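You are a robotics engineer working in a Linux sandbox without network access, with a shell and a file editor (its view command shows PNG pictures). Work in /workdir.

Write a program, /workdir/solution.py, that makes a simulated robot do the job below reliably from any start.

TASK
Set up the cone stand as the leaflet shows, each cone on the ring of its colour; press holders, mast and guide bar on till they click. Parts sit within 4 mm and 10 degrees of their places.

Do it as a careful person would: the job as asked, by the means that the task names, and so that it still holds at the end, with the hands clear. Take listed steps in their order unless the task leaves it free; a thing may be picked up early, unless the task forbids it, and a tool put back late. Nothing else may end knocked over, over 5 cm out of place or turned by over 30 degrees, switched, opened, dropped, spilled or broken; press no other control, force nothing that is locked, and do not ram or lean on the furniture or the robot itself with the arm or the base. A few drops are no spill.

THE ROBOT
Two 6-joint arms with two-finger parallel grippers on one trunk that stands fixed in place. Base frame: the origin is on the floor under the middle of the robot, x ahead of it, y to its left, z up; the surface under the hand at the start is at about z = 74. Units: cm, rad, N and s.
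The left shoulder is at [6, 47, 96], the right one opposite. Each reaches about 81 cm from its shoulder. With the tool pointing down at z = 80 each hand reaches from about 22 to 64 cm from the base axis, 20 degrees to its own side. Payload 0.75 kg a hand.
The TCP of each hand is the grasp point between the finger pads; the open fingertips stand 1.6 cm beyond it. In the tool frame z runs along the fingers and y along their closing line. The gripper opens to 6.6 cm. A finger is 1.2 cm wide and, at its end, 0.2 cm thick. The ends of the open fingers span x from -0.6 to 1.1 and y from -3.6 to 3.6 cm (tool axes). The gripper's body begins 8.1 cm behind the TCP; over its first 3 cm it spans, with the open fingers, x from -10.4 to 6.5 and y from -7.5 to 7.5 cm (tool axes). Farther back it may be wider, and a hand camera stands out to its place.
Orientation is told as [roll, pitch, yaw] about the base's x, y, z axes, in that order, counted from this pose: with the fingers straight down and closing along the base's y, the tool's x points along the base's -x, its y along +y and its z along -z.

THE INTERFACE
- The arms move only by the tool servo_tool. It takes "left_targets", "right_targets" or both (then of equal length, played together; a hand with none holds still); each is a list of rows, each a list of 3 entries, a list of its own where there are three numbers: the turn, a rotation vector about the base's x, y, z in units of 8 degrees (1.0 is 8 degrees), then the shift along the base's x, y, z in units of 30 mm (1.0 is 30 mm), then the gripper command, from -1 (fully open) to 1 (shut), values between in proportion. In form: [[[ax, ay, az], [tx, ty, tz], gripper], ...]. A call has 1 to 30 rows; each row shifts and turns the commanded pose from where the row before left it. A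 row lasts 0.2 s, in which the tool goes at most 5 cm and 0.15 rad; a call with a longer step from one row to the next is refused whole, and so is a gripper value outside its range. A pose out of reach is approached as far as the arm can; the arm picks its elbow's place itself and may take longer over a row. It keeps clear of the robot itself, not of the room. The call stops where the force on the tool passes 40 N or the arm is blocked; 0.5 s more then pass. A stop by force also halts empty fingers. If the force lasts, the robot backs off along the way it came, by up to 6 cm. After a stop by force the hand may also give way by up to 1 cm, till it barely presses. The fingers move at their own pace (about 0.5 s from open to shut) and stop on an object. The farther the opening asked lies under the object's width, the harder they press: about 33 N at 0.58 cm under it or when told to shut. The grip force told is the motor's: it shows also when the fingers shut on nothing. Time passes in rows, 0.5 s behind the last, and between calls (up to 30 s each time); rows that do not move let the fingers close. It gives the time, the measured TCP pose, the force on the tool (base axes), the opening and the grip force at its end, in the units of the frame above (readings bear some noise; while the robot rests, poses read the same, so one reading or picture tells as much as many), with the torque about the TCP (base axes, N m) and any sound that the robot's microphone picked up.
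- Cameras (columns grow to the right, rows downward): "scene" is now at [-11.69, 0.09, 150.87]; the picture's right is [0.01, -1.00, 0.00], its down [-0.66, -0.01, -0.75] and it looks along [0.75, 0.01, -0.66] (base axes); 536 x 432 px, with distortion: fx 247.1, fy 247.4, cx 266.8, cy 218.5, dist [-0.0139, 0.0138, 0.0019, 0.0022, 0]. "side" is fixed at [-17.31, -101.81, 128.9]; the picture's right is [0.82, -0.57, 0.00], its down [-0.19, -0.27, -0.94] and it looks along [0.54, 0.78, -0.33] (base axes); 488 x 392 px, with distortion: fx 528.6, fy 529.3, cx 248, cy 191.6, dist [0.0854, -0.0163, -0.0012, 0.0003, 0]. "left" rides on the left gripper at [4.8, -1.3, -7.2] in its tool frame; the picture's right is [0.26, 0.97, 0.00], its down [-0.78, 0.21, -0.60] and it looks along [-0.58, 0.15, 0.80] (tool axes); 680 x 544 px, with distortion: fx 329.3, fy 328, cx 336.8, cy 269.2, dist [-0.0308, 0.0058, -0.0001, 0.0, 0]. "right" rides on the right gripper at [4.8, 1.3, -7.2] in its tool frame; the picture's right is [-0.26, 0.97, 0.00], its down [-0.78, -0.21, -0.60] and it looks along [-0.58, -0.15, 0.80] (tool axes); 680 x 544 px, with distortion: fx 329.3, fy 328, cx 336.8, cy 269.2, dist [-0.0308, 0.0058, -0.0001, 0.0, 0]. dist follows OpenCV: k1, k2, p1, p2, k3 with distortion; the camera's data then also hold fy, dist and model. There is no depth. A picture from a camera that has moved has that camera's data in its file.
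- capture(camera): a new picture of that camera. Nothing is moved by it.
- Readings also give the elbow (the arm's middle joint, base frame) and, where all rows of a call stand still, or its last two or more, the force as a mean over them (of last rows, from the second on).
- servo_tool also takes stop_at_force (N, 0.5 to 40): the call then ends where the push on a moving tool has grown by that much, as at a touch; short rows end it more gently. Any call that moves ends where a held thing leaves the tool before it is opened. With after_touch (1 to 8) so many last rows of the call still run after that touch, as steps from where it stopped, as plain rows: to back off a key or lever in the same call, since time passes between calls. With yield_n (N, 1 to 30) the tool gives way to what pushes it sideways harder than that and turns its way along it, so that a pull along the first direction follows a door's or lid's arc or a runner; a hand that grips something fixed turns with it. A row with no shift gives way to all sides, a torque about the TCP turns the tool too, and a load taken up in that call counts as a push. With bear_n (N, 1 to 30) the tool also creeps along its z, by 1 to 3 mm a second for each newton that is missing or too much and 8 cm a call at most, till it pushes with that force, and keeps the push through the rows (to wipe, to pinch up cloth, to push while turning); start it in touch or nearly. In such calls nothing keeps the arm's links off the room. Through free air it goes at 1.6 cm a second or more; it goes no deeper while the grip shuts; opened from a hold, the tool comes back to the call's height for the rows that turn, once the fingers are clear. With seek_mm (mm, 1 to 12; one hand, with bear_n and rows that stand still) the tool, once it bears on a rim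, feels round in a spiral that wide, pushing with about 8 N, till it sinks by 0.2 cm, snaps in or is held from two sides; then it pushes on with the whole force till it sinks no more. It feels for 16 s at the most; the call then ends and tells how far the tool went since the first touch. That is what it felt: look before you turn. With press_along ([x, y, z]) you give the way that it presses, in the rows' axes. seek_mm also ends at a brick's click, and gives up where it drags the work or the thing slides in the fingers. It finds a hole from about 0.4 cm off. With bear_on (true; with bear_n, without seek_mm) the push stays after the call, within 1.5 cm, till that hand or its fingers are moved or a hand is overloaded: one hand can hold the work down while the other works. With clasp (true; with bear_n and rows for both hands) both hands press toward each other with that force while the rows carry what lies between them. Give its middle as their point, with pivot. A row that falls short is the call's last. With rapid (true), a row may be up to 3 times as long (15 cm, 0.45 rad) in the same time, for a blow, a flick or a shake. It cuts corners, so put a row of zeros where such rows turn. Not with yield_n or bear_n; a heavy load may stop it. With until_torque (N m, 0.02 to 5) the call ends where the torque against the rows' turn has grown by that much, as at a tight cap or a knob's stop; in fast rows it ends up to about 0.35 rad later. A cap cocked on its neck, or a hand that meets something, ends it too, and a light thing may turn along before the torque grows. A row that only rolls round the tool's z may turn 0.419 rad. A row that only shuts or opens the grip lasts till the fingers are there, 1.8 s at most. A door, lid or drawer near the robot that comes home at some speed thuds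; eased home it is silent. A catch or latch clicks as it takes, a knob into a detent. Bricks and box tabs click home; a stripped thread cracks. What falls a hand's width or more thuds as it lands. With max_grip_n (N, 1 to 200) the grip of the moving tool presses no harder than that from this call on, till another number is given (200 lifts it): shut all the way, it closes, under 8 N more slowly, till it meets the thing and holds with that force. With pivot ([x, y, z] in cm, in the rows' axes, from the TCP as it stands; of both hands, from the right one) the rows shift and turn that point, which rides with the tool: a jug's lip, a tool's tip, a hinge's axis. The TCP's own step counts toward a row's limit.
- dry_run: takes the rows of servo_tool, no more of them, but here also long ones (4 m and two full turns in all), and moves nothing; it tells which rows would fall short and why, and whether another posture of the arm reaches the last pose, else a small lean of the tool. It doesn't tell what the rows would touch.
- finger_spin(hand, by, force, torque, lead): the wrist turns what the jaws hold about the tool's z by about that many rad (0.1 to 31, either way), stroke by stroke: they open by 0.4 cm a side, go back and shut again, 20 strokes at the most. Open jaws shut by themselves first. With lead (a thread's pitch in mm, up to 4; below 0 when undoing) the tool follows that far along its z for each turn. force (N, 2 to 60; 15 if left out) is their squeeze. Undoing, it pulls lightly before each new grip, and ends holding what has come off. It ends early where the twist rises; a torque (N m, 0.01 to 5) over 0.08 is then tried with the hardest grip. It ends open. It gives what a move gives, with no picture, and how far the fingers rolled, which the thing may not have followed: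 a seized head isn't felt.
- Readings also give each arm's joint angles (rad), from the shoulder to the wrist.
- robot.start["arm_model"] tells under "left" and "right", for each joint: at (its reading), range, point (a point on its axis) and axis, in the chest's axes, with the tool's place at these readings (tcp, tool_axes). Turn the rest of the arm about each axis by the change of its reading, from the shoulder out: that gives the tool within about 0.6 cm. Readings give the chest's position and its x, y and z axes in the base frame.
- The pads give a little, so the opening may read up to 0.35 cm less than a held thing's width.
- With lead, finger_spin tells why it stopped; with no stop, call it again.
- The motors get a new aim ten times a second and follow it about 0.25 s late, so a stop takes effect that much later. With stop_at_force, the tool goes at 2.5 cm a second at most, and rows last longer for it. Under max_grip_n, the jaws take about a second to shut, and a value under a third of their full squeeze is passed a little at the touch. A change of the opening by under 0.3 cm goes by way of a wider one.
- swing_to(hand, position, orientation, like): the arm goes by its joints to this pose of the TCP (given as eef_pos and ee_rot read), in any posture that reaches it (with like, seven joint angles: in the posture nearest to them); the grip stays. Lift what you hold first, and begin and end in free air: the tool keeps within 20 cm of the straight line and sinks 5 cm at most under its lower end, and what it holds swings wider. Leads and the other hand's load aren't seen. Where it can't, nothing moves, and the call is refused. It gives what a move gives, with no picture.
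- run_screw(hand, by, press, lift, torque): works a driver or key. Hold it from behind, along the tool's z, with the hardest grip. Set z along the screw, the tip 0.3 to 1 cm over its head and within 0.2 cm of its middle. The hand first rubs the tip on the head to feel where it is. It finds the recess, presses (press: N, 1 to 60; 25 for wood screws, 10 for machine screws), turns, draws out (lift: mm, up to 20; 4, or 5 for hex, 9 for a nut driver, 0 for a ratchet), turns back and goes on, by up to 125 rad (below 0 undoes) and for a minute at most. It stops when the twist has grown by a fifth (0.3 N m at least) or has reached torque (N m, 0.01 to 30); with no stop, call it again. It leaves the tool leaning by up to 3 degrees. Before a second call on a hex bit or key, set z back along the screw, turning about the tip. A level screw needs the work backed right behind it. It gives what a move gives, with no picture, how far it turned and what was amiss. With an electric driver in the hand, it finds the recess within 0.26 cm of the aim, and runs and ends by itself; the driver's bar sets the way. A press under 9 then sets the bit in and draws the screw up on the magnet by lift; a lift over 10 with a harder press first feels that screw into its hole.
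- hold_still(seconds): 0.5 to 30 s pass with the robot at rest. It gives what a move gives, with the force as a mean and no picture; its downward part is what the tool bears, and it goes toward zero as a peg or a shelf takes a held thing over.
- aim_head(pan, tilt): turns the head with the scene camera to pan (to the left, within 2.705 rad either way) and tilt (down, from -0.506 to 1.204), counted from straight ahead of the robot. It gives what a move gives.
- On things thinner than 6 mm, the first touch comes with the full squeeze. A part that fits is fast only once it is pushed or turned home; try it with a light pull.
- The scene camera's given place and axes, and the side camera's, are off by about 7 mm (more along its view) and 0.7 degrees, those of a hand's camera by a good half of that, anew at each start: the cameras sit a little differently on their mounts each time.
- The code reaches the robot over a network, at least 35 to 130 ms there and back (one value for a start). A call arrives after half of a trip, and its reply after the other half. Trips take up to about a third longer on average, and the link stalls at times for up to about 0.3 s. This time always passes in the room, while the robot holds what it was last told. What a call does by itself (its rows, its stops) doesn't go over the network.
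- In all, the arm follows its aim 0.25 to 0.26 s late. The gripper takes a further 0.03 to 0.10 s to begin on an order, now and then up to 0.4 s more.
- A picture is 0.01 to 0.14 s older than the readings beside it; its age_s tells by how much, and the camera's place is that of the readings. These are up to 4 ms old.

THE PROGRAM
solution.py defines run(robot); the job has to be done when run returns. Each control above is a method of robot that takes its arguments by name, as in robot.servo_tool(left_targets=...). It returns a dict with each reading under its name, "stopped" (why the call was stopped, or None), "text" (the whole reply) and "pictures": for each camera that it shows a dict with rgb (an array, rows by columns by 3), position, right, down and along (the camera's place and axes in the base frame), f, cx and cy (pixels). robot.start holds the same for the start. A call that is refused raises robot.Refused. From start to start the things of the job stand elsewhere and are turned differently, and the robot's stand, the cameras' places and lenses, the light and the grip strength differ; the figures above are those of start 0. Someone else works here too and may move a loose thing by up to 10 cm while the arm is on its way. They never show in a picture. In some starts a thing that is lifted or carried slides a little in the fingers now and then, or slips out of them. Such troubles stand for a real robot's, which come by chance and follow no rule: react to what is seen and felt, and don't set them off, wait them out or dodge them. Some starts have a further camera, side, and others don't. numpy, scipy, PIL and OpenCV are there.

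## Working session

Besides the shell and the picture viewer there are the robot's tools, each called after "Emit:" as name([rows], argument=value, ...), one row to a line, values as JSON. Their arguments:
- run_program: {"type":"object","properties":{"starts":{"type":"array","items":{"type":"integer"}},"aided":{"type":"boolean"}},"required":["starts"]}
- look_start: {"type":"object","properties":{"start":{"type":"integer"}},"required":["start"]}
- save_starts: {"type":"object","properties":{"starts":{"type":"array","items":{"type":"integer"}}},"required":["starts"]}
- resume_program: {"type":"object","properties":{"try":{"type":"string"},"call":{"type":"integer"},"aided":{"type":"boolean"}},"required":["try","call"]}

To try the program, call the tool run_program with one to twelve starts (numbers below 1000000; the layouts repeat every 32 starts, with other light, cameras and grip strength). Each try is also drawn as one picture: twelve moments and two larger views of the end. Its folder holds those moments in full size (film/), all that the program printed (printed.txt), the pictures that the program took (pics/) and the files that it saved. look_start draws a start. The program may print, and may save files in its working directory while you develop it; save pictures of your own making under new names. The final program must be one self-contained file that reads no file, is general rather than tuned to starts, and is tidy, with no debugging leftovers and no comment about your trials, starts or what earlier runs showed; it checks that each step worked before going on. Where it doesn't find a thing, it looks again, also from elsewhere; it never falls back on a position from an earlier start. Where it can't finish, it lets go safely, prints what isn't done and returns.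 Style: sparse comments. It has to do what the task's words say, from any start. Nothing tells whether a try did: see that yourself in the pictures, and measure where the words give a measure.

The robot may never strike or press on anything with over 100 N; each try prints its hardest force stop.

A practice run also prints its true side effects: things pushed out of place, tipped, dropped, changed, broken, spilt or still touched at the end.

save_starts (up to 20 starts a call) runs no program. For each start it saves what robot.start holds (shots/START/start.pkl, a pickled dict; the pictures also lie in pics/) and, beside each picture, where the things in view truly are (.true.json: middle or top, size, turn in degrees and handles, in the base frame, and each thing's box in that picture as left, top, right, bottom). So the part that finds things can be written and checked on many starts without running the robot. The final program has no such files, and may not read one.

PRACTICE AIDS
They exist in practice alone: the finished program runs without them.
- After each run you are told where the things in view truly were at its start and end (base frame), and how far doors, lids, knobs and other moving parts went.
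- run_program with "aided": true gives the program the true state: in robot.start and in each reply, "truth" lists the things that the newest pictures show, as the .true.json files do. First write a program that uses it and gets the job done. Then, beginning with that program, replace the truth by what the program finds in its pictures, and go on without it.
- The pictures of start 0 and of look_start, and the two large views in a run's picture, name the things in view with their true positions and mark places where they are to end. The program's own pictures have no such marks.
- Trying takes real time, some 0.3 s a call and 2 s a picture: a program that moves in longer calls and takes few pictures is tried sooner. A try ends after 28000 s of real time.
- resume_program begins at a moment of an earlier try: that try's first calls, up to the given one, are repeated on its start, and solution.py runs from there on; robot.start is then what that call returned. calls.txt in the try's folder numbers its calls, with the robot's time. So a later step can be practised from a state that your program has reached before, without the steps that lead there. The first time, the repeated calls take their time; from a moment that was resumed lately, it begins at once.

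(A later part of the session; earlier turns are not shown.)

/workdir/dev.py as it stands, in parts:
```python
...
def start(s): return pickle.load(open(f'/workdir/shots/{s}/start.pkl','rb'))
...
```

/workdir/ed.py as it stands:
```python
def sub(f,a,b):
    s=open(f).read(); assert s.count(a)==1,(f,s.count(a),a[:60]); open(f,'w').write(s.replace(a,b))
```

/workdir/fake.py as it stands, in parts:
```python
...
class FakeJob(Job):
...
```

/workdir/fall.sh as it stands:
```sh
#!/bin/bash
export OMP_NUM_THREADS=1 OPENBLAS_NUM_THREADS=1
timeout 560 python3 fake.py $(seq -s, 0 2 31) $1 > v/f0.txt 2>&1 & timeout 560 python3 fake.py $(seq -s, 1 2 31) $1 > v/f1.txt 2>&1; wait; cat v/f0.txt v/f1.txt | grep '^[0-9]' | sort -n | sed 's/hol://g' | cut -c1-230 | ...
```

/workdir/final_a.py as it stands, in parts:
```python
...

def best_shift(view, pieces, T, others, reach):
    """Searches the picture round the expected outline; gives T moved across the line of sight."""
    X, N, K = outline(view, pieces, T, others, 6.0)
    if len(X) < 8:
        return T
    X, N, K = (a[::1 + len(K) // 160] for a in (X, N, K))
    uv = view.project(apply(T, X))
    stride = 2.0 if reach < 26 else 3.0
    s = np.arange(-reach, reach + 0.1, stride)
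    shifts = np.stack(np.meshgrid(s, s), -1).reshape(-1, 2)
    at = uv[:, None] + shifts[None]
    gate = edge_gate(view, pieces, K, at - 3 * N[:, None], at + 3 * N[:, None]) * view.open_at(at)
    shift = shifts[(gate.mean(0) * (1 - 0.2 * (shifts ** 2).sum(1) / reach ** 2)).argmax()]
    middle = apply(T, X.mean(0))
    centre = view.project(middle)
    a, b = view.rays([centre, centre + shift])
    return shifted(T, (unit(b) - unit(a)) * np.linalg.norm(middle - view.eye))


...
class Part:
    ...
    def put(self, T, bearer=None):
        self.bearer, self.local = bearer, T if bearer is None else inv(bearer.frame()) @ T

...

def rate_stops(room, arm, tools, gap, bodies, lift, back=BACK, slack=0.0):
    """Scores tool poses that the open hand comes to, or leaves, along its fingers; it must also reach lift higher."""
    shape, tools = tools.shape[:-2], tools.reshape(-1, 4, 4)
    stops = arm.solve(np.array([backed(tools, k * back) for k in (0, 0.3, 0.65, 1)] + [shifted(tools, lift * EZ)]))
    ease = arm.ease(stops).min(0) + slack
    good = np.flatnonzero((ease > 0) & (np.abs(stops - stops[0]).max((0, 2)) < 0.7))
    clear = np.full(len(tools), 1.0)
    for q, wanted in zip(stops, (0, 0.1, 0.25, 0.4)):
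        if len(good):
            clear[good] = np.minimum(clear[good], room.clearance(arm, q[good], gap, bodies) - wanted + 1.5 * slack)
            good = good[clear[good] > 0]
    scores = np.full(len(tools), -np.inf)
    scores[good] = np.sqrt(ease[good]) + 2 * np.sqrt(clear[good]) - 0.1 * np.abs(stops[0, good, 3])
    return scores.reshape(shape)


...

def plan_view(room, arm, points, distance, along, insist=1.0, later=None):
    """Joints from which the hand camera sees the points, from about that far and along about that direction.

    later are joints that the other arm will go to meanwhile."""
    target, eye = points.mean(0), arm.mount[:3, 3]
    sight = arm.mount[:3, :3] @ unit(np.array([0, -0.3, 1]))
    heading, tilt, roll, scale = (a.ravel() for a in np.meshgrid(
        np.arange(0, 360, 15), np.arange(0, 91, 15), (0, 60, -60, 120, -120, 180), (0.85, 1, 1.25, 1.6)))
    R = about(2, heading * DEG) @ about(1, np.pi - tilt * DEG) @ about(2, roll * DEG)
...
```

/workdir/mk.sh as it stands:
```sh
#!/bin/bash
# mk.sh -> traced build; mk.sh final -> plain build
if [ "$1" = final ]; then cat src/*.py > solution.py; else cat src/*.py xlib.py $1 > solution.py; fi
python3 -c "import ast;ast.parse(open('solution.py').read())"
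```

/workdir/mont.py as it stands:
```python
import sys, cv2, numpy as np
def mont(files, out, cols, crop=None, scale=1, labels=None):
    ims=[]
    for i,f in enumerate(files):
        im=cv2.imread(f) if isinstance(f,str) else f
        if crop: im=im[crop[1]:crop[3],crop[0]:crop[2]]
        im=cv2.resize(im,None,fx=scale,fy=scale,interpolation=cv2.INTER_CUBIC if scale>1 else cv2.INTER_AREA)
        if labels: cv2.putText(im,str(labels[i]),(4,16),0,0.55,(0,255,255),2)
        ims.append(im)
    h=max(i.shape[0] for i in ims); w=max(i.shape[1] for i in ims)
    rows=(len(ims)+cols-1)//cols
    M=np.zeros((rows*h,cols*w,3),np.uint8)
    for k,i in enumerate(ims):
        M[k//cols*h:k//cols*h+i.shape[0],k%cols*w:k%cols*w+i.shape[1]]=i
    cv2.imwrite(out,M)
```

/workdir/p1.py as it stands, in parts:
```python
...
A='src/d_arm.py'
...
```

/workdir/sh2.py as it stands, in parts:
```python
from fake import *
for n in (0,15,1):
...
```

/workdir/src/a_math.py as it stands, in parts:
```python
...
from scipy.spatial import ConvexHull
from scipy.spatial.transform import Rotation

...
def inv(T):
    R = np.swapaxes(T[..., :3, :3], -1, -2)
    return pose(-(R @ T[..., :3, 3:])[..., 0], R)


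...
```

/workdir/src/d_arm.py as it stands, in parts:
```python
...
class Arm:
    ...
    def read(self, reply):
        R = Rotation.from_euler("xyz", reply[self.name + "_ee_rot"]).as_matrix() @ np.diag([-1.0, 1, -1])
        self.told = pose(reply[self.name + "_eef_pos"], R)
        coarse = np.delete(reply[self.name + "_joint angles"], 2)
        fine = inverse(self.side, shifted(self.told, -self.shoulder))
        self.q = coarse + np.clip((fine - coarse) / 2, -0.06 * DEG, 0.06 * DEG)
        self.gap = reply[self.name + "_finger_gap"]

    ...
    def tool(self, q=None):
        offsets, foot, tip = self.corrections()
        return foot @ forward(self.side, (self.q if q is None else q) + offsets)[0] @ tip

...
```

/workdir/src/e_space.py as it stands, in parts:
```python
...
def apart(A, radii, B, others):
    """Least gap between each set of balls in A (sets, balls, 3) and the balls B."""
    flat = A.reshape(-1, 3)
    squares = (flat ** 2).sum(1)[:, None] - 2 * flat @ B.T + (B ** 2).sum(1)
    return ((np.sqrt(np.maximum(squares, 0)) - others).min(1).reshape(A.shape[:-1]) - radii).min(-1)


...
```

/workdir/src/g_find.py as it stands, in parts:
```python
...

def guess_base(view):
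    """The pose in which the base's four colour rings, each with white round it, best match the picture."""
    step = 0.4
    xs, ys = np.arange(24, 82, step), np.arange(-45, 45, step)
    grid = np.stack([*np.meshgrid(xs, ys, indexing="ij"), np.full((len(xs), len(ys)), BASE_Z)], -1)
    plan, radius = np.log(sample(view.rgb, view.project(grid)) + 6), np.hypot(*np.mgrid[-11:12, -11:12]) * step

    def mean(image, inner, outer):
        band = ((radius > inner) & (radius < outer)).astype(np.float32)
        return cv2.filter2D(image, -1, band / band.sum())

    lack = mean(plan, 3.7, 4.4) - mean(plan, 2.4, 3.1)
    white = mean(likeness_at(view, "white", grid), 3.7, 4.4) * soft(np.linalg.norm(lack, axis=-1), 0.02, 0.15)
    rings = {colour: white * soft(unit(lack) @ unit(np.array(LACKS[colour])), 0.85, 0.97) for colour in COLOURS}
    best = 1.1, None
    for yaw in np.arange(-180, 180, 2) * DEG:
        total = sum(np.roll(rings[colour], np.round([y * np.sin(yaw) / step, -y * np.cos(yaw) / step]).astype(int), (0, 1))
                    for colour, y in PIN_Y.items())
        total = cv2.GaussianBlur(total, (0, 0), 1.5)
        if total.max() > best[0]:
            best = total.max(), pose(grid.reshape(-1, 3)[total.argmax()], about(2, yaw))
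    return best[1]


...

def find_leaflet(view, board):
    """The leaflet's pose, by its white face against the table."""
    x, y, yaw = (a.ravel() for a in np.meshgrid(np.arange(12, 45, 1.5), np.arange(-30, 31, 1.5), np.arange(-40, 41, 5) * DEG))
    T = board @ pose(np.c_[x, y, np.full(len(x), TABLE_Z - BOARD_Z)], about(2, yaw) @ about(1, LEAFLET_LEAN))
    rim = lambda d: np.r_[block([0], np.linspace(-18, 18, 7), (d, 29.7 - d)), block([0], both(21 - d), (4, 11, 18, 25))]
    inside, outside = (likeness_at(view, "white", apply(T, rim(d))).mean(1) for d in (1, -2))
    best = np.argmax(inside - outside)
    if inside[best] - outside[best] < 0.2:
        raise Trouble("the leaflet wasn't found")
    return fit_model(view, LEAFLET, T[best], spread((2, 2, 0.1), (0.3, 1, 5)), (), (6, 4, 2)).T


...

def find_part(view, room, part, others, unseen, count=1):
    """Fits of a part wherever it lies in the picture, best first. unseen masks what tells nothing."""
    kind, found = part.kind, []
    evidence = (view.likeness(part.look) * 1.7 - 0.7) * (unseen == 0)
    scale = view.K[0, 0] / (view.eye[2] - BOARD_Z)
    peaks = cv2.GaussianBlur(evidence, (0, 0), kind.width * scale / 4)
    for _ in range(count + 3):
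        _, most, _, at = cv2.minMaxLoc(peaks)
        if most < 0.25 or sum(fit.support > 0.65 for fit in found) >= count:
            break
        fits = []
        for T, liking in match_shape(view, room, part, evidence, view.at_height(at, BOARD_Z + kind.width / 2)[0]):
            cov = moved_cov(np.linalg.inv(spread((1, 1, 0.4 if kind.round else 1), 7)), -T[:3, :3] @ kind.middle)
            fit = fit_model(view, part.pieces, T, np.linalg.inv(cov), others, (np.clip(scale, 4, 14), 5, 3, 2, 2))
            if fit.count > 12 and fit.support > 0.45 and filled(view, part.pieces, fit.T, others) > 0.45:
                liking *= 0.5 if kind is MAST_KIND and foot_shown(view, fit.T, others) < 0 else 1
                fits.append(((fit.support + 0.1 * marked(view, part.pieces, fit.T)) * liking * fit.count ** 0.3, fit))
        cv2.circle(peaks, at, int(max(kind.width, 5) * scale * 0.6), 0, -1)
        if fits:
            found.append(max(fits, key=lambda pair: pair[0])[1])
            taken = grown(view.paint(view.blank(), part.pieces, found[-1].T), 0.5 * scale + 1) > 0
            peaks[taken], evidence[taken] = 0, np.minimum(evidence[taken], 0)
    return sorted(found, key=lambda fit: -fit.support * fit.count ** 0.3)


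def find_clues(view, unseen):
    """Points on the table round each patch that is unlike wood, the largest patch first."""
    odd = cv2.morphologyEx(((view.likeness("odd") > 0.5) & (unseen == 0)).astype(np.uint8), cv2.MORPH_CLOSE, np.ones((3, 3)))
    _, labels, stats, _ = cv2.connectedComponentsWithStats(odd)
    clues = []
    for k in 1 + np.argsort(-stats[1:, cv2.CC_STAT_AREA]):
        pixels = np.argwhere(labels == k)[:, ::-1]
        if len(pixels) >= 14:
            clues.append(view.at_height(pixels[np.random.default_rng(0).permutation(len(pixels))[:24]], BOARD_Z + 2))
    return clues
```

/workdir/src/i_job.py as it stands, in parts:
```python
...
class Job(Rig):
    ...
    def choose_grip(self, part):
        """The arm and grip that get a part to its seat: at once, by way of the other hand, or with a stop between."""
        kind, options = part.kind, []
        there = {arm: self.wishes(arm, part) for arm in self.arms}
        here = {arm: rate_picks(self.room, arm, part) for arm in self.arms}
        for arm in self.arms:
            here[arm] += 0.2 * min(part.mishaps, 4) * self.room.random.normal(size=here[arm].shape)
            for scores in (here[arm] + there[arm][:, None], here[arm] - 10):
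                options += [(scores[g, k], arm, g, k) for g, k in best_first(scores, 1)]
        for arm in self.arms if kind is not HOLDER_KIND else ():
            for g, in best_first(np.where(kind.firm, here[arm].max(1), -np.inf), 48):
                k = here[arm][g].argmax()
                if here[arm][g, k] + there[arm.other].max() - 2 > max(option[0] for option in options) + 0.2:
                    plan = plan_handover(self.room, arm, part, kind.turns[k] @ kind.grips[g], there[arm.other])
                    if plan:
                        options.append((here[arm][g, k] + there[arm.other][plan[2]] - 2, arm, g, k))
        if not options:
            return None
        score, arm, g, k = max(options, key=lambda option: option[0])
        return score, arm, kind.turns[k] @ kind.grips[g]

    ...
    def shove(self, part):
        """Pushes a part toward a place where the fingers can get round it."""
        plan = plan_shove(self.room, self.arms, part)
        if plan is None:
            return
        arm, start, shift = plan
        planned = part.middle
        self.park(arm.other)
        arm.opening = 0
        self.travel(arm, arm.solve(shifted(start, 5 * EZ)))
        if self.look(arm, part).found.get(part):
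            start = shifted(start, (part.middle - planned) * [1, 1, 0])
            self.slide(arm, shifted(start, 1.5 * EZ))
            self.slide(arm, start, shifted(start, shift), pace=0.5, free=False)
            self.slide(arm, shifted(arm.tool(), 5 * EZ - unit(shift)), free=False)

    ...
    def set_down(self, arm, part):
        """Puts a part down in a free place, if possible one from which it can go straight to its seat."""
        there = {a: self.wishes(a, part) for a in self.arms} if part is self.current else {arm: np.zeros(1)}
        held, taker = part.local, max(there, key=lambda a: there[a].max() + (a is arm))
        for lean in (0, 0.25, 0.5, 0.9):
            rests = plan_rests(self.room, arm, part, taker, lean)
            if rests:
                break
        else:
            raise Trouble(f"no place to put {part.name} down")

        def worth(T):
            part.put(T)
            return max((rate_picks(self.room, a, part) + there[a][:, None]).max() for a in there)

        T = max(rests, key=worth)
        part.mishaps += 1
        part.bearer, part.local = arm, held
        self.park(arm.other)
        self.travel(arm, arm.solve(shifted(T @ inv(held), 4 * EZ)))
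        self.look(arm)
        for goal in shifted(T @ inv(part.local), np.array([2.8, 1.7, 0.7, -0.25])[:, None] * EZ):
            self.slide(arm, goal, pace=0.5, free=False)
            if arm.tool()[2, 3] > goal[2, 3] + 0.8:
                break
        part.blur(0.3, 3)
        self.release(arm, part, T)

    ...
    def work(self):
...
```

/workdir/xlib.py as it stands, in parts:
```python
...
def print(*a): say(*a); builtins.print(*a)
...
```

View /workdir/runs/034_start147/film.png

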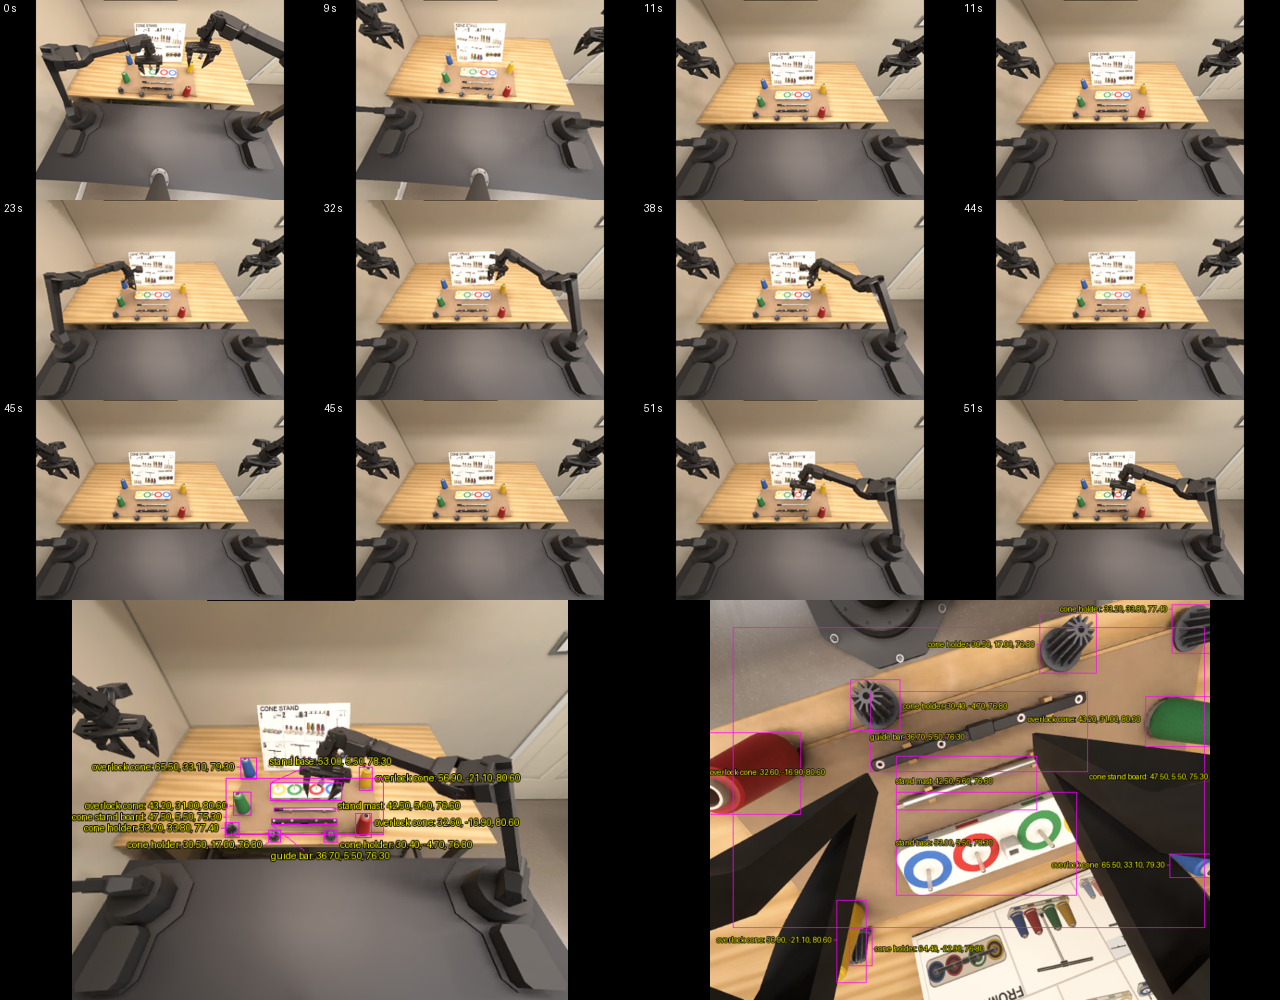

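```bash
cd /workdir && python3 - <<'EOF'
from ed import sub
sub('src/e_space.py','''    flat = A.reshape(-1, 3)
    squares = (flat ** 2).sum(1)[:, None] - 2 * flat @ B.T + (B ** 2).sum(1)
    return ((np.sqrt(np.maximum(squares, 0)) - others).min(1).reshape(A.shape[:-1]) - radii).min(-1)
''','''    flat = A.reshape(-1, 3)
    gaps = [(cdist(some, B) - others).min(1) for some in np.array_split(flat, len(flat) // 4000 + 1)]
    return (np.concatenate(gaps).reshape(A.shape[:-1]) - radii).min(-1)
''')
sub('src/a_math.py','''from scipy.spatial.transform''','''from scipy.spatial.distance import cdist
from scipy.spatial.transform''')
EOF
OMP_NUM_THREADS=1 timeout 300 python3 r147.py 034_start147 2>&1 | tail -8 | cut -c1-200
cat > mem.py <<'EOF'
import tracemalloc, functools
from fake import *
import dev
PK={}
def wrap(ns,name):
    f=getattr(ns,name)
    def g(*a,**k):
        b=tracemalloc.get_traced_memory()[0]; tracemalloc.reset_peak(); r=f(*a,**k); PK[name]=max(PK.get(name,0),(tracemalloc.get_traced_memory()[1]-b)>>20); return r
    setattr(ns,name,g)
for n in ('rate_stops','plan_handover','plan_rests','plan_shove','plan_view','guess_base','find_leaflet','find_part','find_clues','best_shift'): wrap(dev,n)
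wrap(Room,'route'); tracemalloc.start()
if sys.argv[1]=='fake':
    for n in (0,14,5):
        j=FakeJob(n,0); j.work()
        arm=j.left; arm.load=p=j.cones[0]; p.put(arm.tool()@inv(p.kind.grips[3]),arm); j.set_down(arm,p)
else:
    try: exec(open('r147.py').read().replace('from fake import *',''))
    except SystemExit: pass
print(PK)
EOF
OMP_NUM_THREADS=1 timeout 400 python3 mem.py fake 2>&1 | tail -3 | cut -c1-300; OMP_NUM_THREADS=1 timeout 150 python3 mem.py 034_start147 2>&1 | tail -1 | cut -c1-300
```

```text
runs/034_start147/pics/010_left.json peak 187 now 180
runs/034_start147/pics/014_right.json peak 187 now 180
runs/034_start147/pics/017_right.json peak 187 now 183
step peak 187 now 183
[True, False, False, False, True, False, False, False, False, False]
runs/034_start147/pics/021_scene.json peak 187 now 183
runs/034_start147/pics/024_right.json peak 193 now 184
no more pictures peak 205 now 184
{'rate_stops': 8, 'route': 30, 'plan_handover': 27, 'plan_view': 5, 'plan_rests': 6}
{'best_shift': 46, 'route': 2, 'guess_base': 21, 'find_leaflet': 55, 'plan_view': 54, 'find_part': 31, 'find_clues': 19}
```

```bash
cd /workdir && ./fall.sh 0 2>&1 | cut -c1-22 | grep -c OK; ./mk.sh final && cp solution.py final_b.py && md5sum solution.py
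```

```text
32
257600b5cc49cfb3779a7c9b6bc0592d  solution.py
```

Emit:
run_program(starts=[156,157,158,159,160,161,162,163,164,165,166,179])

```text
start 156: the program ran to its end; ended at 767 s after 319 calls; force stops 0; side effects: none; picture: runs/035_start156/film.png
truly, at the start (base frame, cm): overlock cone middle [70.4, -16.3, 76.4], turned 92.0 degrees; overlock cone middle [54.5, 31.4, 80.6], turned 85.0 degrees; overlock cone middle [44.5, -24.1, 79.3], turned -24.0 degrees; overlock cone middle [50.2, 45.7, 79.3], turned -71.0 degrees; cone holder middle [38.5, 33.4, 77.4], turned -104.0 degrees; cone holder middle [61.9, 40.0, 77.4], turned 12.0 degrees; cone holder middle [51.9, -11.3, 77.4], turned 100.0 degrees; cone holder middle [32.8, -7.0, 77.4], turned -5.0 degrees; stand mast middle [42.5, 10.6, 76.6], turned -120.0 degrees; guide bar middle [31.6, 12.8, 74.9], turned -90.0 degrees; cone stand board middle [47.5, 10.5, 75.3], turned -90.0 degrees; stand base middle [53.0, 10.5, 78.3], turned -90.0 degrees; cone stand leaflet middle [75.7, 9.4, 87.3], turned -89.0 degrees
truly, at the end (base frame, cm): overlock cone middle [53.0, 22.4, 83.1], turned -69.0 degrees; overlock cone middle [52.9, 15.3, 83.2], turned 98.0 degrees; overlock cone middle [53.1, 5.7, 83.1], turned 97.0 degrees; overlock cone middle [53.1, -1.5, 83.1], turned 110.0 degrees; cone holder middle [53.0, 22.5, 79.6], turned -150.0 degrees; cone holder middle [53.0, 15.3, 79.7], turned -14.0 degrees; cone holder middle [53.0, -1.5, 79.6], turned 142.0 degrees; cone holder middle [53.0, 5.7, 79.6], turned 25.0 degrees; stand mast middle [53.0, 10.5, 90.3], turned -91.0 degrees; guide bar middle [53.0, 10.5, 102.8], turned -89.0 degrees
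The cone stand is set up.

start 157: the program ran to its end; ended at 1182 s after 446 calls; force stops 0; side effects: none; picture: runs/035_start157/film.png
truly, at the start (base frame, cm): overlock cone middle [70.7, -21.8, 76.3], turned -105.0 degrees; overlock cone middle [51.3, 34.8, 80.6], turned -81.0 degrees; overlock cone middle [47.8, -34.9, 76.4], turned 43.0 degrees; overlock cone middle [59.9, 45.3, 76.4], turned 90.0 degrees; cone holder middle [32.6, 32.0, 77.4], turned 111.0 degrees; cone holder middle [54.7, 27.2, 77.4], turned -176.0 degrees; cone holder middle [45.4, -16.7, 77.4], turned 79.0 degrees; cone holder middle [33.4, -22.0, 77.4], turned 20.0 degrees; stand mast middle [42.5, 5.6, 76.6], turned -117.0 degrees; guide bar middle [28.9, 8.2, 74.8], turned -85.0 degrees; cone stand board middle [47.5, 5.5, 75.3], turned -90.0 degrees; stand base middle [53.0, 5.5, 78.3], turned -90.0 degrees
truly, at the end (base frame, cm): overlock cone middle [70.7, -21.8, 76.3], turned -105.0 degrees; overlock cone middle [51.3, 34.8, 80.6], turned -81.0 degrees; overlock cone middle [47.8, -34.9, 76.4], turned 43.0 degrees; overlock cone middle [65.8, 16.6, 80.0], turned -153.0 degrees; cone holder middle [53.0, 10.3, 79.6], turned -146.0 degrees; cone holder middle [53.0, 17.5, 79.6], turned 94.0 degrees; cone holder middle [52.9, -6.5, 79.6], turned 25.0 degrees; cone holder middle [52.9, 0.7, 79.7], turned -71.0 degrees; stand mast middle [42.5, 5.6, 76.6], turned -123.0 degrees; guide bar middle [28.9, 8.2, 74.8], turned -85.0 degrees
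Trouble: the blue cone slipped out of the hand
Trouble: the blue cone wasn't found
Trouble: the blue cone wasn't found
Trouble: the blue cone wasn't found
Trouble: the blue cone wasn't found
Trouble: the blue cone wasn't found
Trouble: the blue cone wasn't found
Trouble: the blue cone wasn't found
Not fitted: the yellow cone, the green cone, the red cone, the blue cone, the mast, the guide bar

start 158: the program ran to its end; ended at 679 s after 281 calls; force stops 0; side effects: none; picture: runs/035_start158/film.png
truly, at the start (base frame, cm): overlock cone middle [58.8, -24.5, 80.6], turned -136.0 degrees; overlock cone middle [43.2, 23.7, 80.6], turned -166.0 degrees; overlock cone middle [43.2, -30.0, 79.3], turned 168.0 degrees; overlock cone middle [60.4, 32.2, 80.6], turned 178.0 degrees; cone holder middle [30.4, 15.9, 76.8], turned 91.0 degrees; cone holder middle [46.4, 41.3, 76.1], turned -158.0 degrees; cone holder middle [30.4, -12.4, 76.8], turned 57.0 degrees; cone holder middle [35.0, -24.9, 77.4], turned 162.0 degrees; stand mast middle [42.5, 5.6, 76.6], turned -122.0 degrees; guide bar middle [36.7, 5.5, 76.3], turned -90.0 degrees; cone stand board middle [47.5, 5.5, 75.3], turned -90.0 degrees; stand base middle [53.0, 5.5, 78.3], turned -90.0 degrees
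truly, at the end (base frame, cm): overlock cone middle [53.0, 17.4, 83.1], turned -75.0 degrees; overlock cone middle [52.9, 10.3, 83.1], turned -77.0 degrees; overlock cone middle [53.0, 0.7, 83.1], turned 100.0 degrees; overlock cone middle [52.9, -6.6, 83.1], turned -151.0 degrees; cone holder middle [52.9, 10.3, 79.6], turned -120.0 degrees; cone holder middle [53.0, 17.5, 79.6], turned -34.0 degrees; cone holder middle [52.9, 0.7, 79.6], turned -71.0 degrees; cone holder middle [52.9, -6.5, 79.6], turned -50.0 degrees; stand mast middle [52.9, 5.5, 90.3], turned -91.0 degrees; guide bar middle [52.9, 5.5, 102.8], turned -91.0 degrees
The cone stand is set up.

start 159: the program ran to its end; ended at 662 s after 270 calls; force stops 0; side effects: none; picture: runs/035_start159/film.png
truly, at the start (base frame, cm): overlock cone middle [32.5, -24.5, 80.6], turned 162.0 degrees; overlock cone middle [37.0, 40.4, 79.3], turned 140.0 degrees; overlock cone middle [43.3, -35.2, 76.4], turned 20.0 degrees; overlock cone middle [67.7, 34.5, 76.4], turned -91.0 degrees; cone holder middle [38.9, 27.5, 77.4], turned -31.0 degrees; cone holder middle [45.6, 38.7, 76.8], turned 26.0 degrees; cone holder middle [54.8, -26.8, 77.0], turned -176.0 degrees; cone holder middle [30.5, -13.6, 77.4], turned 12.0 degrees; stand mast middle [37.5, 5.6, 76.6], turned -114.0 degrees; guide bar middle [31.7, 5.5, 76.3], turned -90.0 degrees; cone stand board middle [42.5, 5.5, 75.3], turned -90.0 degrees; stand base middle [48.0, 5.5, 78.3], turned -90.0 degrees
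truly, at the end (base frame, cm): overlock cone middle [47.9, 17.5, 83.1], turned 106.0 degrees; overlock cone middle [47.9, 10.4, 83.1], turned -87.0 degrees; overlock cone middle [47.8, 0.7, 83.1], turned 14.0 degrees; overlock cone middle [48.1, -6.5, 83.1], turned -126.0 degrees; cone holder middle [48.0, 10.3, 79.6], turned 60.0 degrees; cone holder middle [48.0, 17.5, 79.6], turned 142.0 degrees; cone holder middle [48.0, -6.5, 79.6], turned -90.0 degrees; cone holder middle [48.0, 0.7, 79.6], turned 149.0 degrees; stand mast middle [48.0, 5.5, 90.3], turned 89.0 degrees; guide bar middle [48.0, 5.5, 102.8], turned -91.0 degrees
The cone stand is set up.

start 160: the program ran to its end; ended at 842 s after 349 calls; force stops 0; side effects: none; picture: runs/035_start160/film.png
truly, at the start (base frame, cm): overlock cone middle [43.2, -35.3, 79.3], turned 91.0 degrees; overlock cone middle [52.7, 30.9, 80.6], turned -54.0 degrees; overlock cone middle [54.6, -34.8, 79.3], turned 179.0 degrees; overlock cone middle [40.7, 39.7, 76.3], turned -165.0 degrees; cone holder middle [64.0, 32.7, 77.0], turned -106.0 degrees; cone holder middle [41.8, 21.5, 77.4], turned 23.0 degrees; cone holder middle [42.5, -24.0, 77.4], turned -57.0 degrees; cone holder middle [65.0, -27.4, 77.4], turned -111.0 degrees; stand mast middle [47.5, 0.6, 76.6], turned -116.0 degrees; guide bar middle [41.7, 0.5, 76.3], turned -90.0 degrees; cone stand board middle [52.5, 0.5, 75.3], turned -90.0 degrees; stand base middle [58.0, 0.5, 78.3], turned -90.0 degrees
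truly, at the end (base frame, cm): overlock cone middle [57.9, 12.5, 83.1], turned 60.0 degrees; overlock cone middle [57.9, 5.4, 83.1], turned -7.0 degrees; overlock cone middle [58.1, -4.2, 83.1], turned 146.0 degrees; overlock cone middle [57.9, -11.5, 83.1], turned -70.0 degrees; cone holder middle [57.9, 12.5, 79.6], turned 163.0 degrees; cone holder middle [58.0, 5.3, 79.6], turned -99.0 degrees; cone holder middle [58.0, -4.3, 79.6], turned 107.0 degrees; cone holder middle [58.0, -11.5, 79.6], turned -96.0 degrees; stand mast middle [58.0, 0.5, 90.3], turned 92.0 degrees; guide bar middle [58.0, 0.5, 102.8], turned -89.0 degrees
The cone stand is set up.

start 161: the program ran to its end; ended at 726 s after 294 calls; force stops 0; side effects: none; picture: runs/035_start161/film.png
truly, at the start (base frame, cm): overlock cone middle [62.1, -34.6, 76.4], turned 31.0 degrees; overlock cone middle [46.6, 24.7, 79.3], turned 136.0 degrees; overlock cone middle [31.9, -34.9, 80.6], turned -96.0 degrees; overlock cone middle [37.7, 25.0, 79.3], turned -10.0 degrees; cone holder middle [40.7, 11.3, 77.4], turned 179.0 degrees; cone holder middle [28.1, 9.6, 77.4], turned -52.0 degrees; cone holder middle [35.4, -44.7, 76.1], turned -34.0 degrees; cone holder middle [46.7, -43.5, 76.1], turned -85.0 degrees; stand mast middle [32.5, -9.4, 76.6], turned -115.0 degrees; guide bar middle [26.7, -9.5, 76.3], turned -90.0 degrees; cone stand board middle [37.5, -9.5, 75.3], turned -90.0 degrees; stand base middle [43.0, -9.5, 78.3], turned -90.0 degrees; cone stand leaflet middle [65.8, -2.5, 87.3], turned -91.0 degrees
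truly, at the end (base frame, cm): overlock cone middle [43.1, 2.5, 83.1], turned -173.0 degrees; overlock cone middle [42.9, -4.7, 83.1], turned -10.0 degrees; overlock cone middle [42.9, -14.4, 83.2], turned 120.0 degrees; overlock cone middle [43.0, -21.4, 83.1], turned 81.0 degrees; cone holder middle [43.0, 2.5, 79.6], turned -86.0 degrees; cone holder middle [43.0, -4.7, 79.6], turned 50.0 degrees; cone holder middle [43.0, -14.3, 79.7], turned 157.0 degrees; cone holder middle [43.0, -21.5, 79.6], turned -178.0 degrees; stand mast middle [43.0, -9.5, 90.3], turned 92.0 degrees; guide bar middle [43.0, -9.5, 102.8], turned -90.0 degrees
The cone stand is set up.

start 162: the program ran to its end; ended at 688 s after 283 calls; force stops 0; side effects: none; picture: runs/035_start162/film.png
truly, at the start (base frame, cm): overlock cone middle [70.3, -31.5, 76.3], turned 76.0 degrees; overlock cone middle [51.0, 30.9, 79.3], turned 48.0 degrees; overlock cone middle [30.1, -43.4, 76.3], turned -26.0 degrees; overlock cone middle [59.7, 21.8, 80.6], turned -177.0 degrees; cone holder middle [50.8, 21.5, 77.4], turned 170.0 degrees; cone holder middle [41.0, 32.2, 76.1], turned -177.0 degrees; cone holder middle [51.8, -40.8, 76.1], turned 176.0 degrees; cone holder middle [42.8, -40.2, 76.1], turned -151.0 degrees; stand mast middle [42.5, -4.4, 76.6], turned -120.0 degrees; guide bar middle [33.8, -13.4, 76.1], turned -72.0 degrees; cone stand board middle [47.5, -4.5, 75.3], turned -90.0 degrees; stand base middle [53.0, -4.5, 78.3], turned -90.0 degrees; cone stand leaflet middle [77.3, -3.6, 87.3], turned -84.0 degrees
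truly, at the end (base frame, cm): overlock cone middle [53.1, 7.4, 83.1], turned -174.0 degrees; overlock cone middle [53.0, 0.2, 83.2], turned -86.0 degrees; overlock cone middle [53.0, -9.2, 83.1], turned 111.0 degrees; overlock cone middle [53.0, -16.5, 83.1], turned 118.0 degrees; cone holder middle [53.0, 7.5, 79.6], turned 109.0 degrees; cone holder middle [53.0, 0.3, 79.7], turned 32.0 degrees; cone holder middle [53.0, -16.5, 79.6], turned 87.0 degrees; cone holder middle [53.0, -9.3, 79.6], turned 116.0 degrees; stand mast middle [53.0, -4.5, 90.3], turned 90.0 degrees; guide bar middle [53.0, -4.5, 102.8], turned -90.0 degrees
The cone stand is set up.

start 163: the program ran to its end; ended at 695 s after 286 calls; force stops 0; side effects: none; picture: runs/035_start163/film.png
truly, at the start (base frame, cm): overlock cone middle [44.8, -35.4, 76.4], turned 17.0 degrees; overlock cone middle [51.0, 26.1, 80.6], turned 155.0 degrees; overlock cone middle [62.5, -30.3, 76.3], turned 48.0 degrees; overlock cone middle [30.1, 41.4, 79.3], turned -37.0 degrees; cone holder middle [52.9, 34.6, 77.4], turned -75.0 degrees; cone holder middle [42.5, 34.1, 77.4], turned 142.0 degrees; cone holder middle [44.7, -17.8, 77.4], turned 106.0 degrees; cone holder middle [28.3, -20.3, 77.4], turned -172.0 degrees; stand mast middle [37.5, 5.6, 76.6], turned -119.0 degrees; guide bar middle [29.5, 13.3, 76.1], turned -88.0 degrees; cone stand board middle [42.5, 5.5, 75.3], turned -90.0 degrees; stand base middle [48.0, 5.5, 78.3], turned -90.0 degrees; cone stand leaflet middle [74.2, 2.8, 87.3], turned -88.0 degrees
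truly, at the end (base frame, cm): overlock cone middle [48.1, 17.4, 83.1], turned 56.0 degrees; overlock cone middle [48.1, 10.3, 83.1], turned -62.0 degrees; overlock cone middle [48.0, 0.8, 83.1], turned 69.0 degrees; overlock cone middle [47.8, -6.4, 83.2], turned -4.0 degrees; cone holder middle [48.0, 10.3, 79.6], turned -26.0 degrees; cone holder middle [48.0, 17.5, 79.6], turned -37.0 degrees; cone holder middle [48.0, -6.5, 79.7], turned 13.0 degrees; cone holder middle [48.0, 0.7, 79.6], turned 153.0 degrees; stand mast middle [48.0, 5.5, 90.3], turned -90.0 degrees; guide bar middle [48.0, 5.5, 102.8], turned -91.0 degrees
The cone stand is set up.

start 164: the program ran to its end; ended at 747 s after 305 calls; force stops 0; side effects: none; picture: runs/035_start164/film.png
truly, at the start (base frame, cm): overlock cone middle [33.2, -17.9, 80.6], turned 55.0 degrees; overlock cone middle [54.5, 23.8, 80.6], turned -133.0 degrees; overlock cone middle [46.4, -28.0, 80.6], turned -118.0 degrees; overlock cone middle [72.3, 22.5, 76.4], turned 99.0 degrees; cone holder middle [47.2, 32.3, 76.1], turned 66.0 degrees; cone holder middle [40.3, 22.8, 77.4], turned 134.0 degrees; cone holder middle [61.0, -35.3, 77.4], turned -159.0 degrees; cone holder middle [36.9, -38.2, 76.1], turned 28.0 degrees; stand mast middle [42.5, -4.4, 76.6], turned -117.0 degrees; guide bar middle [31.2, 18.2, 74.9], turned 86.0 degrees; cone stand board middle [47.5, -4.5, 75.3], turned -90.0 degrees; stand base middle [53.0, -4.5, 78.3], turned -90.0 degrees
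truly, at the end (base frame, cm): overlock cone middle [53.0, 7.3, 83.1], turned 112.0 degrees; overlock cone middle [53.0, 0.4, 83.1], turned 131.0 degrees; overlock cone middle [52.9, -9.4, 83.2], turned 1.0 degrees; overlock cone middle [52.9, -16.5, 83.1], turned 101.0 degrees; cone holder middle [53.0, 7.5, 79.6], turned 174.0 degrees; cone holder middle [53.0, 0.3, 79.6], turned -16.0 degrees; cone holder middle [52.9, -16.5, 79.6], turned 78.0 degrees; cone holder middle [53.0, -9.3, 79.7], turned 168.0 degrees; stand mast middle [53.0, -4.5, 90.3], turned 91.0 degrees; guide bar middle [53.0, -4.5, 102.8], turned 90.0 degrees
Trouble: the hand missed a holder
The cone stand is set up.

start 165: the program ran to its end; ended at 664 s after 273 calls; force stops 0; side effects: none; picture: runs/035_start165/film.png
truly, at the start (base frame, cm): overlock cone middle [56.9, -27.1, 80.6], turned -91.0 degrees; overlock cone middle [45.5, 25.7, 80.6], turned 81.0 degrees; overlock cone middle [41.6, -29.8, 80.6], turned -161.0 degrees; overlock cone middle [66.3, 28.3, 76.4], turned -104.0 degrees; cone holder middle [27.7, 20.9, 77.4], turned 149.0 degrees; cone holder middle [48.8, 36.5, 76.1], turned -11.0 degrees; cone holder middle [38.5, -19.0, 77.4], turned -90.0 degrees; cone holder middle [27.7, -25.6, 77.4], turned 28.0 degrees; stand mast middle [37.5, 0.6, 76.6], turned -123.0 degrees; guide bar middle [32.1, -4.1, 76.4], turned -96.0 degrees; cone stand board middle [42.5, 0.5, 75.3], turned -90.0 degrees; stand base middle [48.0, 0.5, 78.3], turned -90.0 degrees; cone stand leaflet middle [72.1, 0.6, 87.3], turned -82.0 degrees
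truly, at the end (base frame, cm): overlock cone middle [47.9, 12.6, 83.1], turned 30.0 degrees; overlock cone middle [47.9, 5.3, 83.1], turned -133.0 degrees; overlock cone middle [48.0, -4.3, 83.1], turned -30.0 degrees; overlock cone middle [48.0, -11.5, 83.2], turned 32.0 degrees; cone holder middle [48.0, 5.3, 79.6], turned -93.0 degrees; cone holder middle [48.0, 12.5, 79.6], turned 61.0 degrees; cone holder middle [48.0, -11.5, 79.7], turned 26.0 degrees; cone holder middle [48.0, -4.3, 79.6], turned -61.0 degrees; stand mast middle [48.0, 0.5, 90.3], turned 88.0 degrees; guide bar middle [48.0, 0.5, 102.8], turned -91.0 degrees
The cone stand is set up.

start 166: the program ran to its end; ended at 807 s after 327 calls; force stops 0; side effects: none; picture: runs/035_start166/film.png
truly, at the start (base frame, cm): overlock cone middle [59.7, -26.9, 80.6], turned -83.0 degrees; overlock cone middle [50.1, 31.2, 80.6], turned -89.0 degrees; overlock cone middle [46.2, -33.4, 79.3], turned 101.0 degrees; overlock cone middle [57.7, 39.2, 76.4], turned -173.0 degrees; cone holder middle [36.7, 32.1, 77.0], turned 83.0 degrees; cone holder middle [42.0, -0.1, 77.4], turned -81.0 degrees; cone holder middle [54.7, -35.3, 76.1], turned -16.0 degrees; cone holder middle [37.0, -33.3, 76.1], turned 138.0 degrees; stand mast middle [47.5, 0.6, 76.6], turned -119.0 degrees; guide bar middle [46.2, -19.2, 76.1], turned 0.0 degrees; cone stand board middle [52.5, 0.5, 75.3], turned -90.0 degrees; stand base middle [58.0, 0.5, 78.3], turned -90.0 degrees
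truly, at the end (base frame, cm): overlock cone middle [58.1, 12.4, 83.1], turned 6.0 degrees; overlock cone middle [58.0, 5.3, 83.1], turned -34.0 degrees; overlock cone middle [58.0, -4.2, 83.1], turned -109.0 degrees; overlock cone middle [57.9, -11.5, 83.1], turned 174.0 degrees; cone holder middle [58.0, 12.5, 79.6], turned -69.0 degrees; cone holder middle [58.0, 5.3, 79.6], turned -35.0 degrees; cone holder middle [58.0, -11.5, 79.6], turned -86.0 degrees; cone holder middle [58.0, -4.3, 79.6], turned -74.0 degrees; stand mast middle [58.0, 0.5, 90.3], turned -90.0 degrees; guide bar middle [58.0, 0.5, 102.8], turned 90.0 degrees
The cone stand is set up.

start 179: the program ran to its end; ended at 796 s after 327 calls; force stops 0; side effects: none; picture: runs/035_start179/film.png
truly, at the start (base frame, cm): overlock cone middle [56.9, -21.1, 80.6], turned 93.0 degrees; overlock cone middle [43.2, 31.0, 80.6], turned 111.0 degrees; overlock cone middle [32.6, -16.9, 80.6], turned -11.0 degrees; overlock cone middle [65.5, 33.1, 79.3], turned -171.0 degrees; cone holder middle [33.2, 33.8, 77.4], turned 50.0 degrees; cone holder middle [30.5, 17.0, 76.8], turned 104.0 degrees; cone holder middle [64.4, -22.9, 76.8], turned -88.0 degrees; cone holder middle [30.4, -4.7, 76.8], turned 73.0 degrees; stand mast middle [42.5, 5.6, 76.6], turned -113.0 degrees; guide bar middle [36.7, 5.5, 76.3], turned -90.0 degrees; cone stand board middle [47.5, 5.5, 75.3], turned -90.0 degrees; stand base middle [53.0, 5.5, 78.3], turned -90.0 degrees
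truly, at the end (base frame, cm): overlock cone middle [53.0, 17.4, 83.1], turned 121.0 degrees; overlock cone middle [52.9, 10.3, 83.1], turned -157.0 degrees; overlock cone middle [53.1, 0.6, 83.1], turned 32.0 degrees; overlock cone middle [53.1, -6.5, 83.1], turned 120.0 degrees; cone holder middle [52.9, 17.5, 79.6], turned -52.0 degrees; cone holder middle [53.0, 10.3, 79.6], turned -126.0 degrees; cone holder middle [53.0, 0.7, 79.6], turned -75.0 degrees; cone holder middle [53.0, -6.5, 79.6], turned -49.0 degrees; stand mast middle [53.0, 5.5, 90.3], turned -90.0 degrees; guide bar middle [53.0, 5.5, 102.8], turned -90.0 degrees
Trouble: the hand didn't get to the yellow cone
The cone stand is set up.
```

```bash
cd /workdir; ls runs/035_start157/pics/*.png | sed 's/.*\///; s/.png//' | tr '\n' ' ' | cut -c1-900; cat pv.py
```

```text
000_left 000_right 000_scene 000_side 005_scene 007_left 010_left 014_right 016_right 020_scene 022_right 025_right 028_right 030_right 034_left 037_left 043_left 046_left 052_left 064_right 070_right 072_right 080_right 092_left 098_left 101_left 107_left 119_right 125_right 128_right 133_right 143_left 148_left 154_right 158_left 161_scene 163_right 165_right 168_left 171_left 174_right 176_right 179_right 181_right 183_right 185_right 188_right 190_right 193_left 195_left 198_left 200_left 202_left 205_right 209_left 212_scene 214_right 216_right 219_left 222_left 225_right 227_right 229_right 232_right 234_right 236_right 238_right 240_right 243_left 246_left 248_left 250_left 252_left 255_right 259_left 262_scene 264_right 266_right 269_left 271_left 275_right 277_right 279_right 281_right 283_right 285_right 288_right 290_right 293_left 295_left 297_left 299_left 301_left 305_right
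import sys,cv2,glob
from mont import mont
run=sys.argv[1]; ims=[];lab=[]
for n in sys.argv[2].split(','):
    f=glob.glob(f'runs/{run}/pics/{int(n):03d}_*.png')[0]; im=cv2.imread(f)
    if 'scene' not in f: im=cv2.rotate(im,cv2.ROTATE_180)
    z=float(sys.argv[3]) if len(sys.argv)>3 else .68
    ims.append(cv2.resize(im,None,fx=z,fy=z,interpolation=cv2.INTER_AREA)); lab.append(f.split('/')[-1][:-4])
mont(ims,'v/a.png',int(sys.argv[4]) if len(sys.argv)>4 else 4,labels=lab)
```

View /workdir/runs/035_start157/film.png

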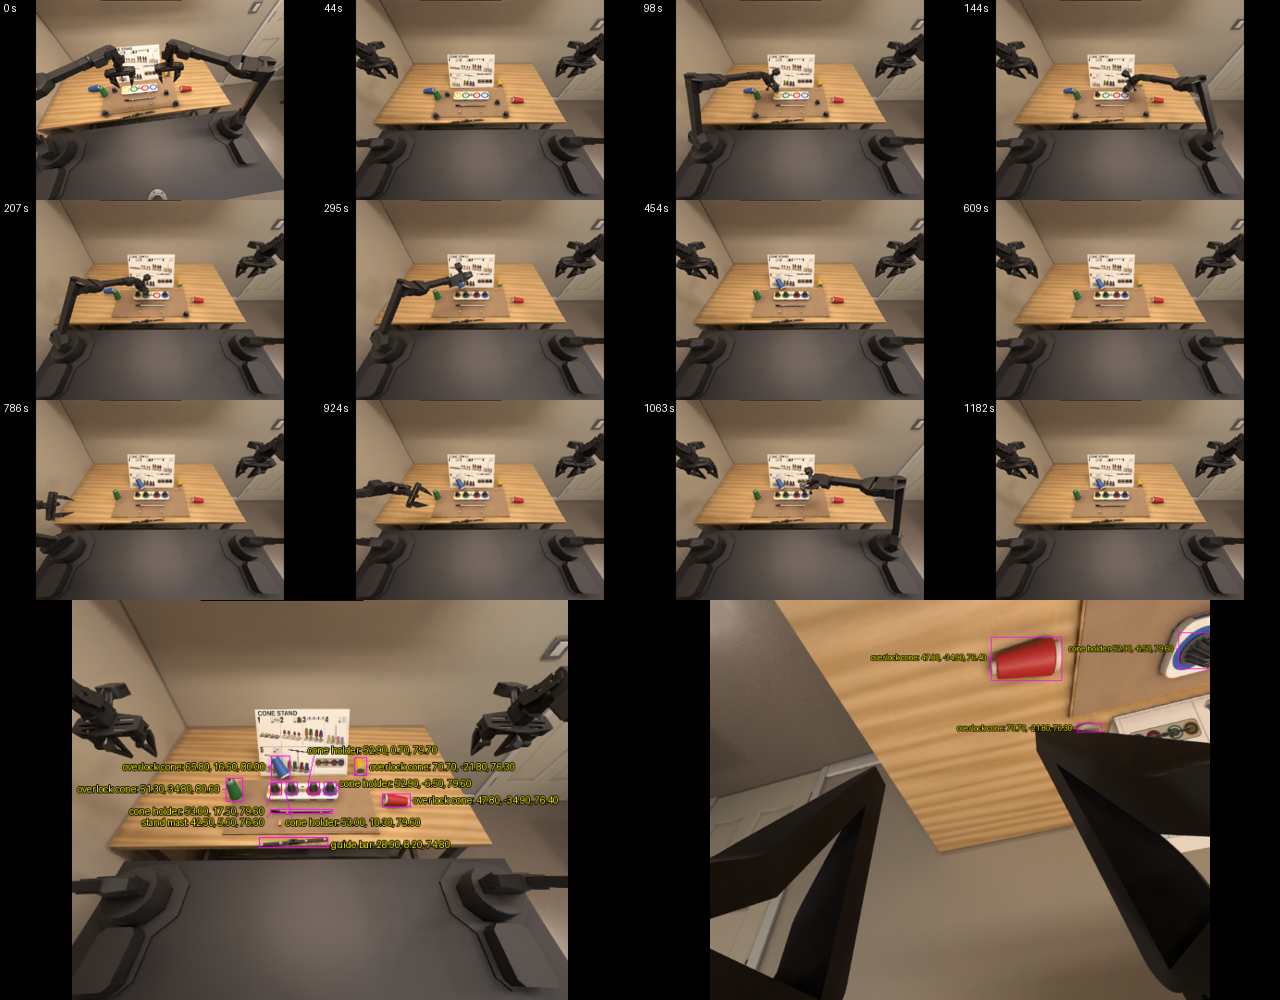

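```bash
cd /workdir && python3 pv.py 035_start157 154,158,161,163,165,168,171,195,198,200,202,205 .68 4
```

```text
(no output)
```

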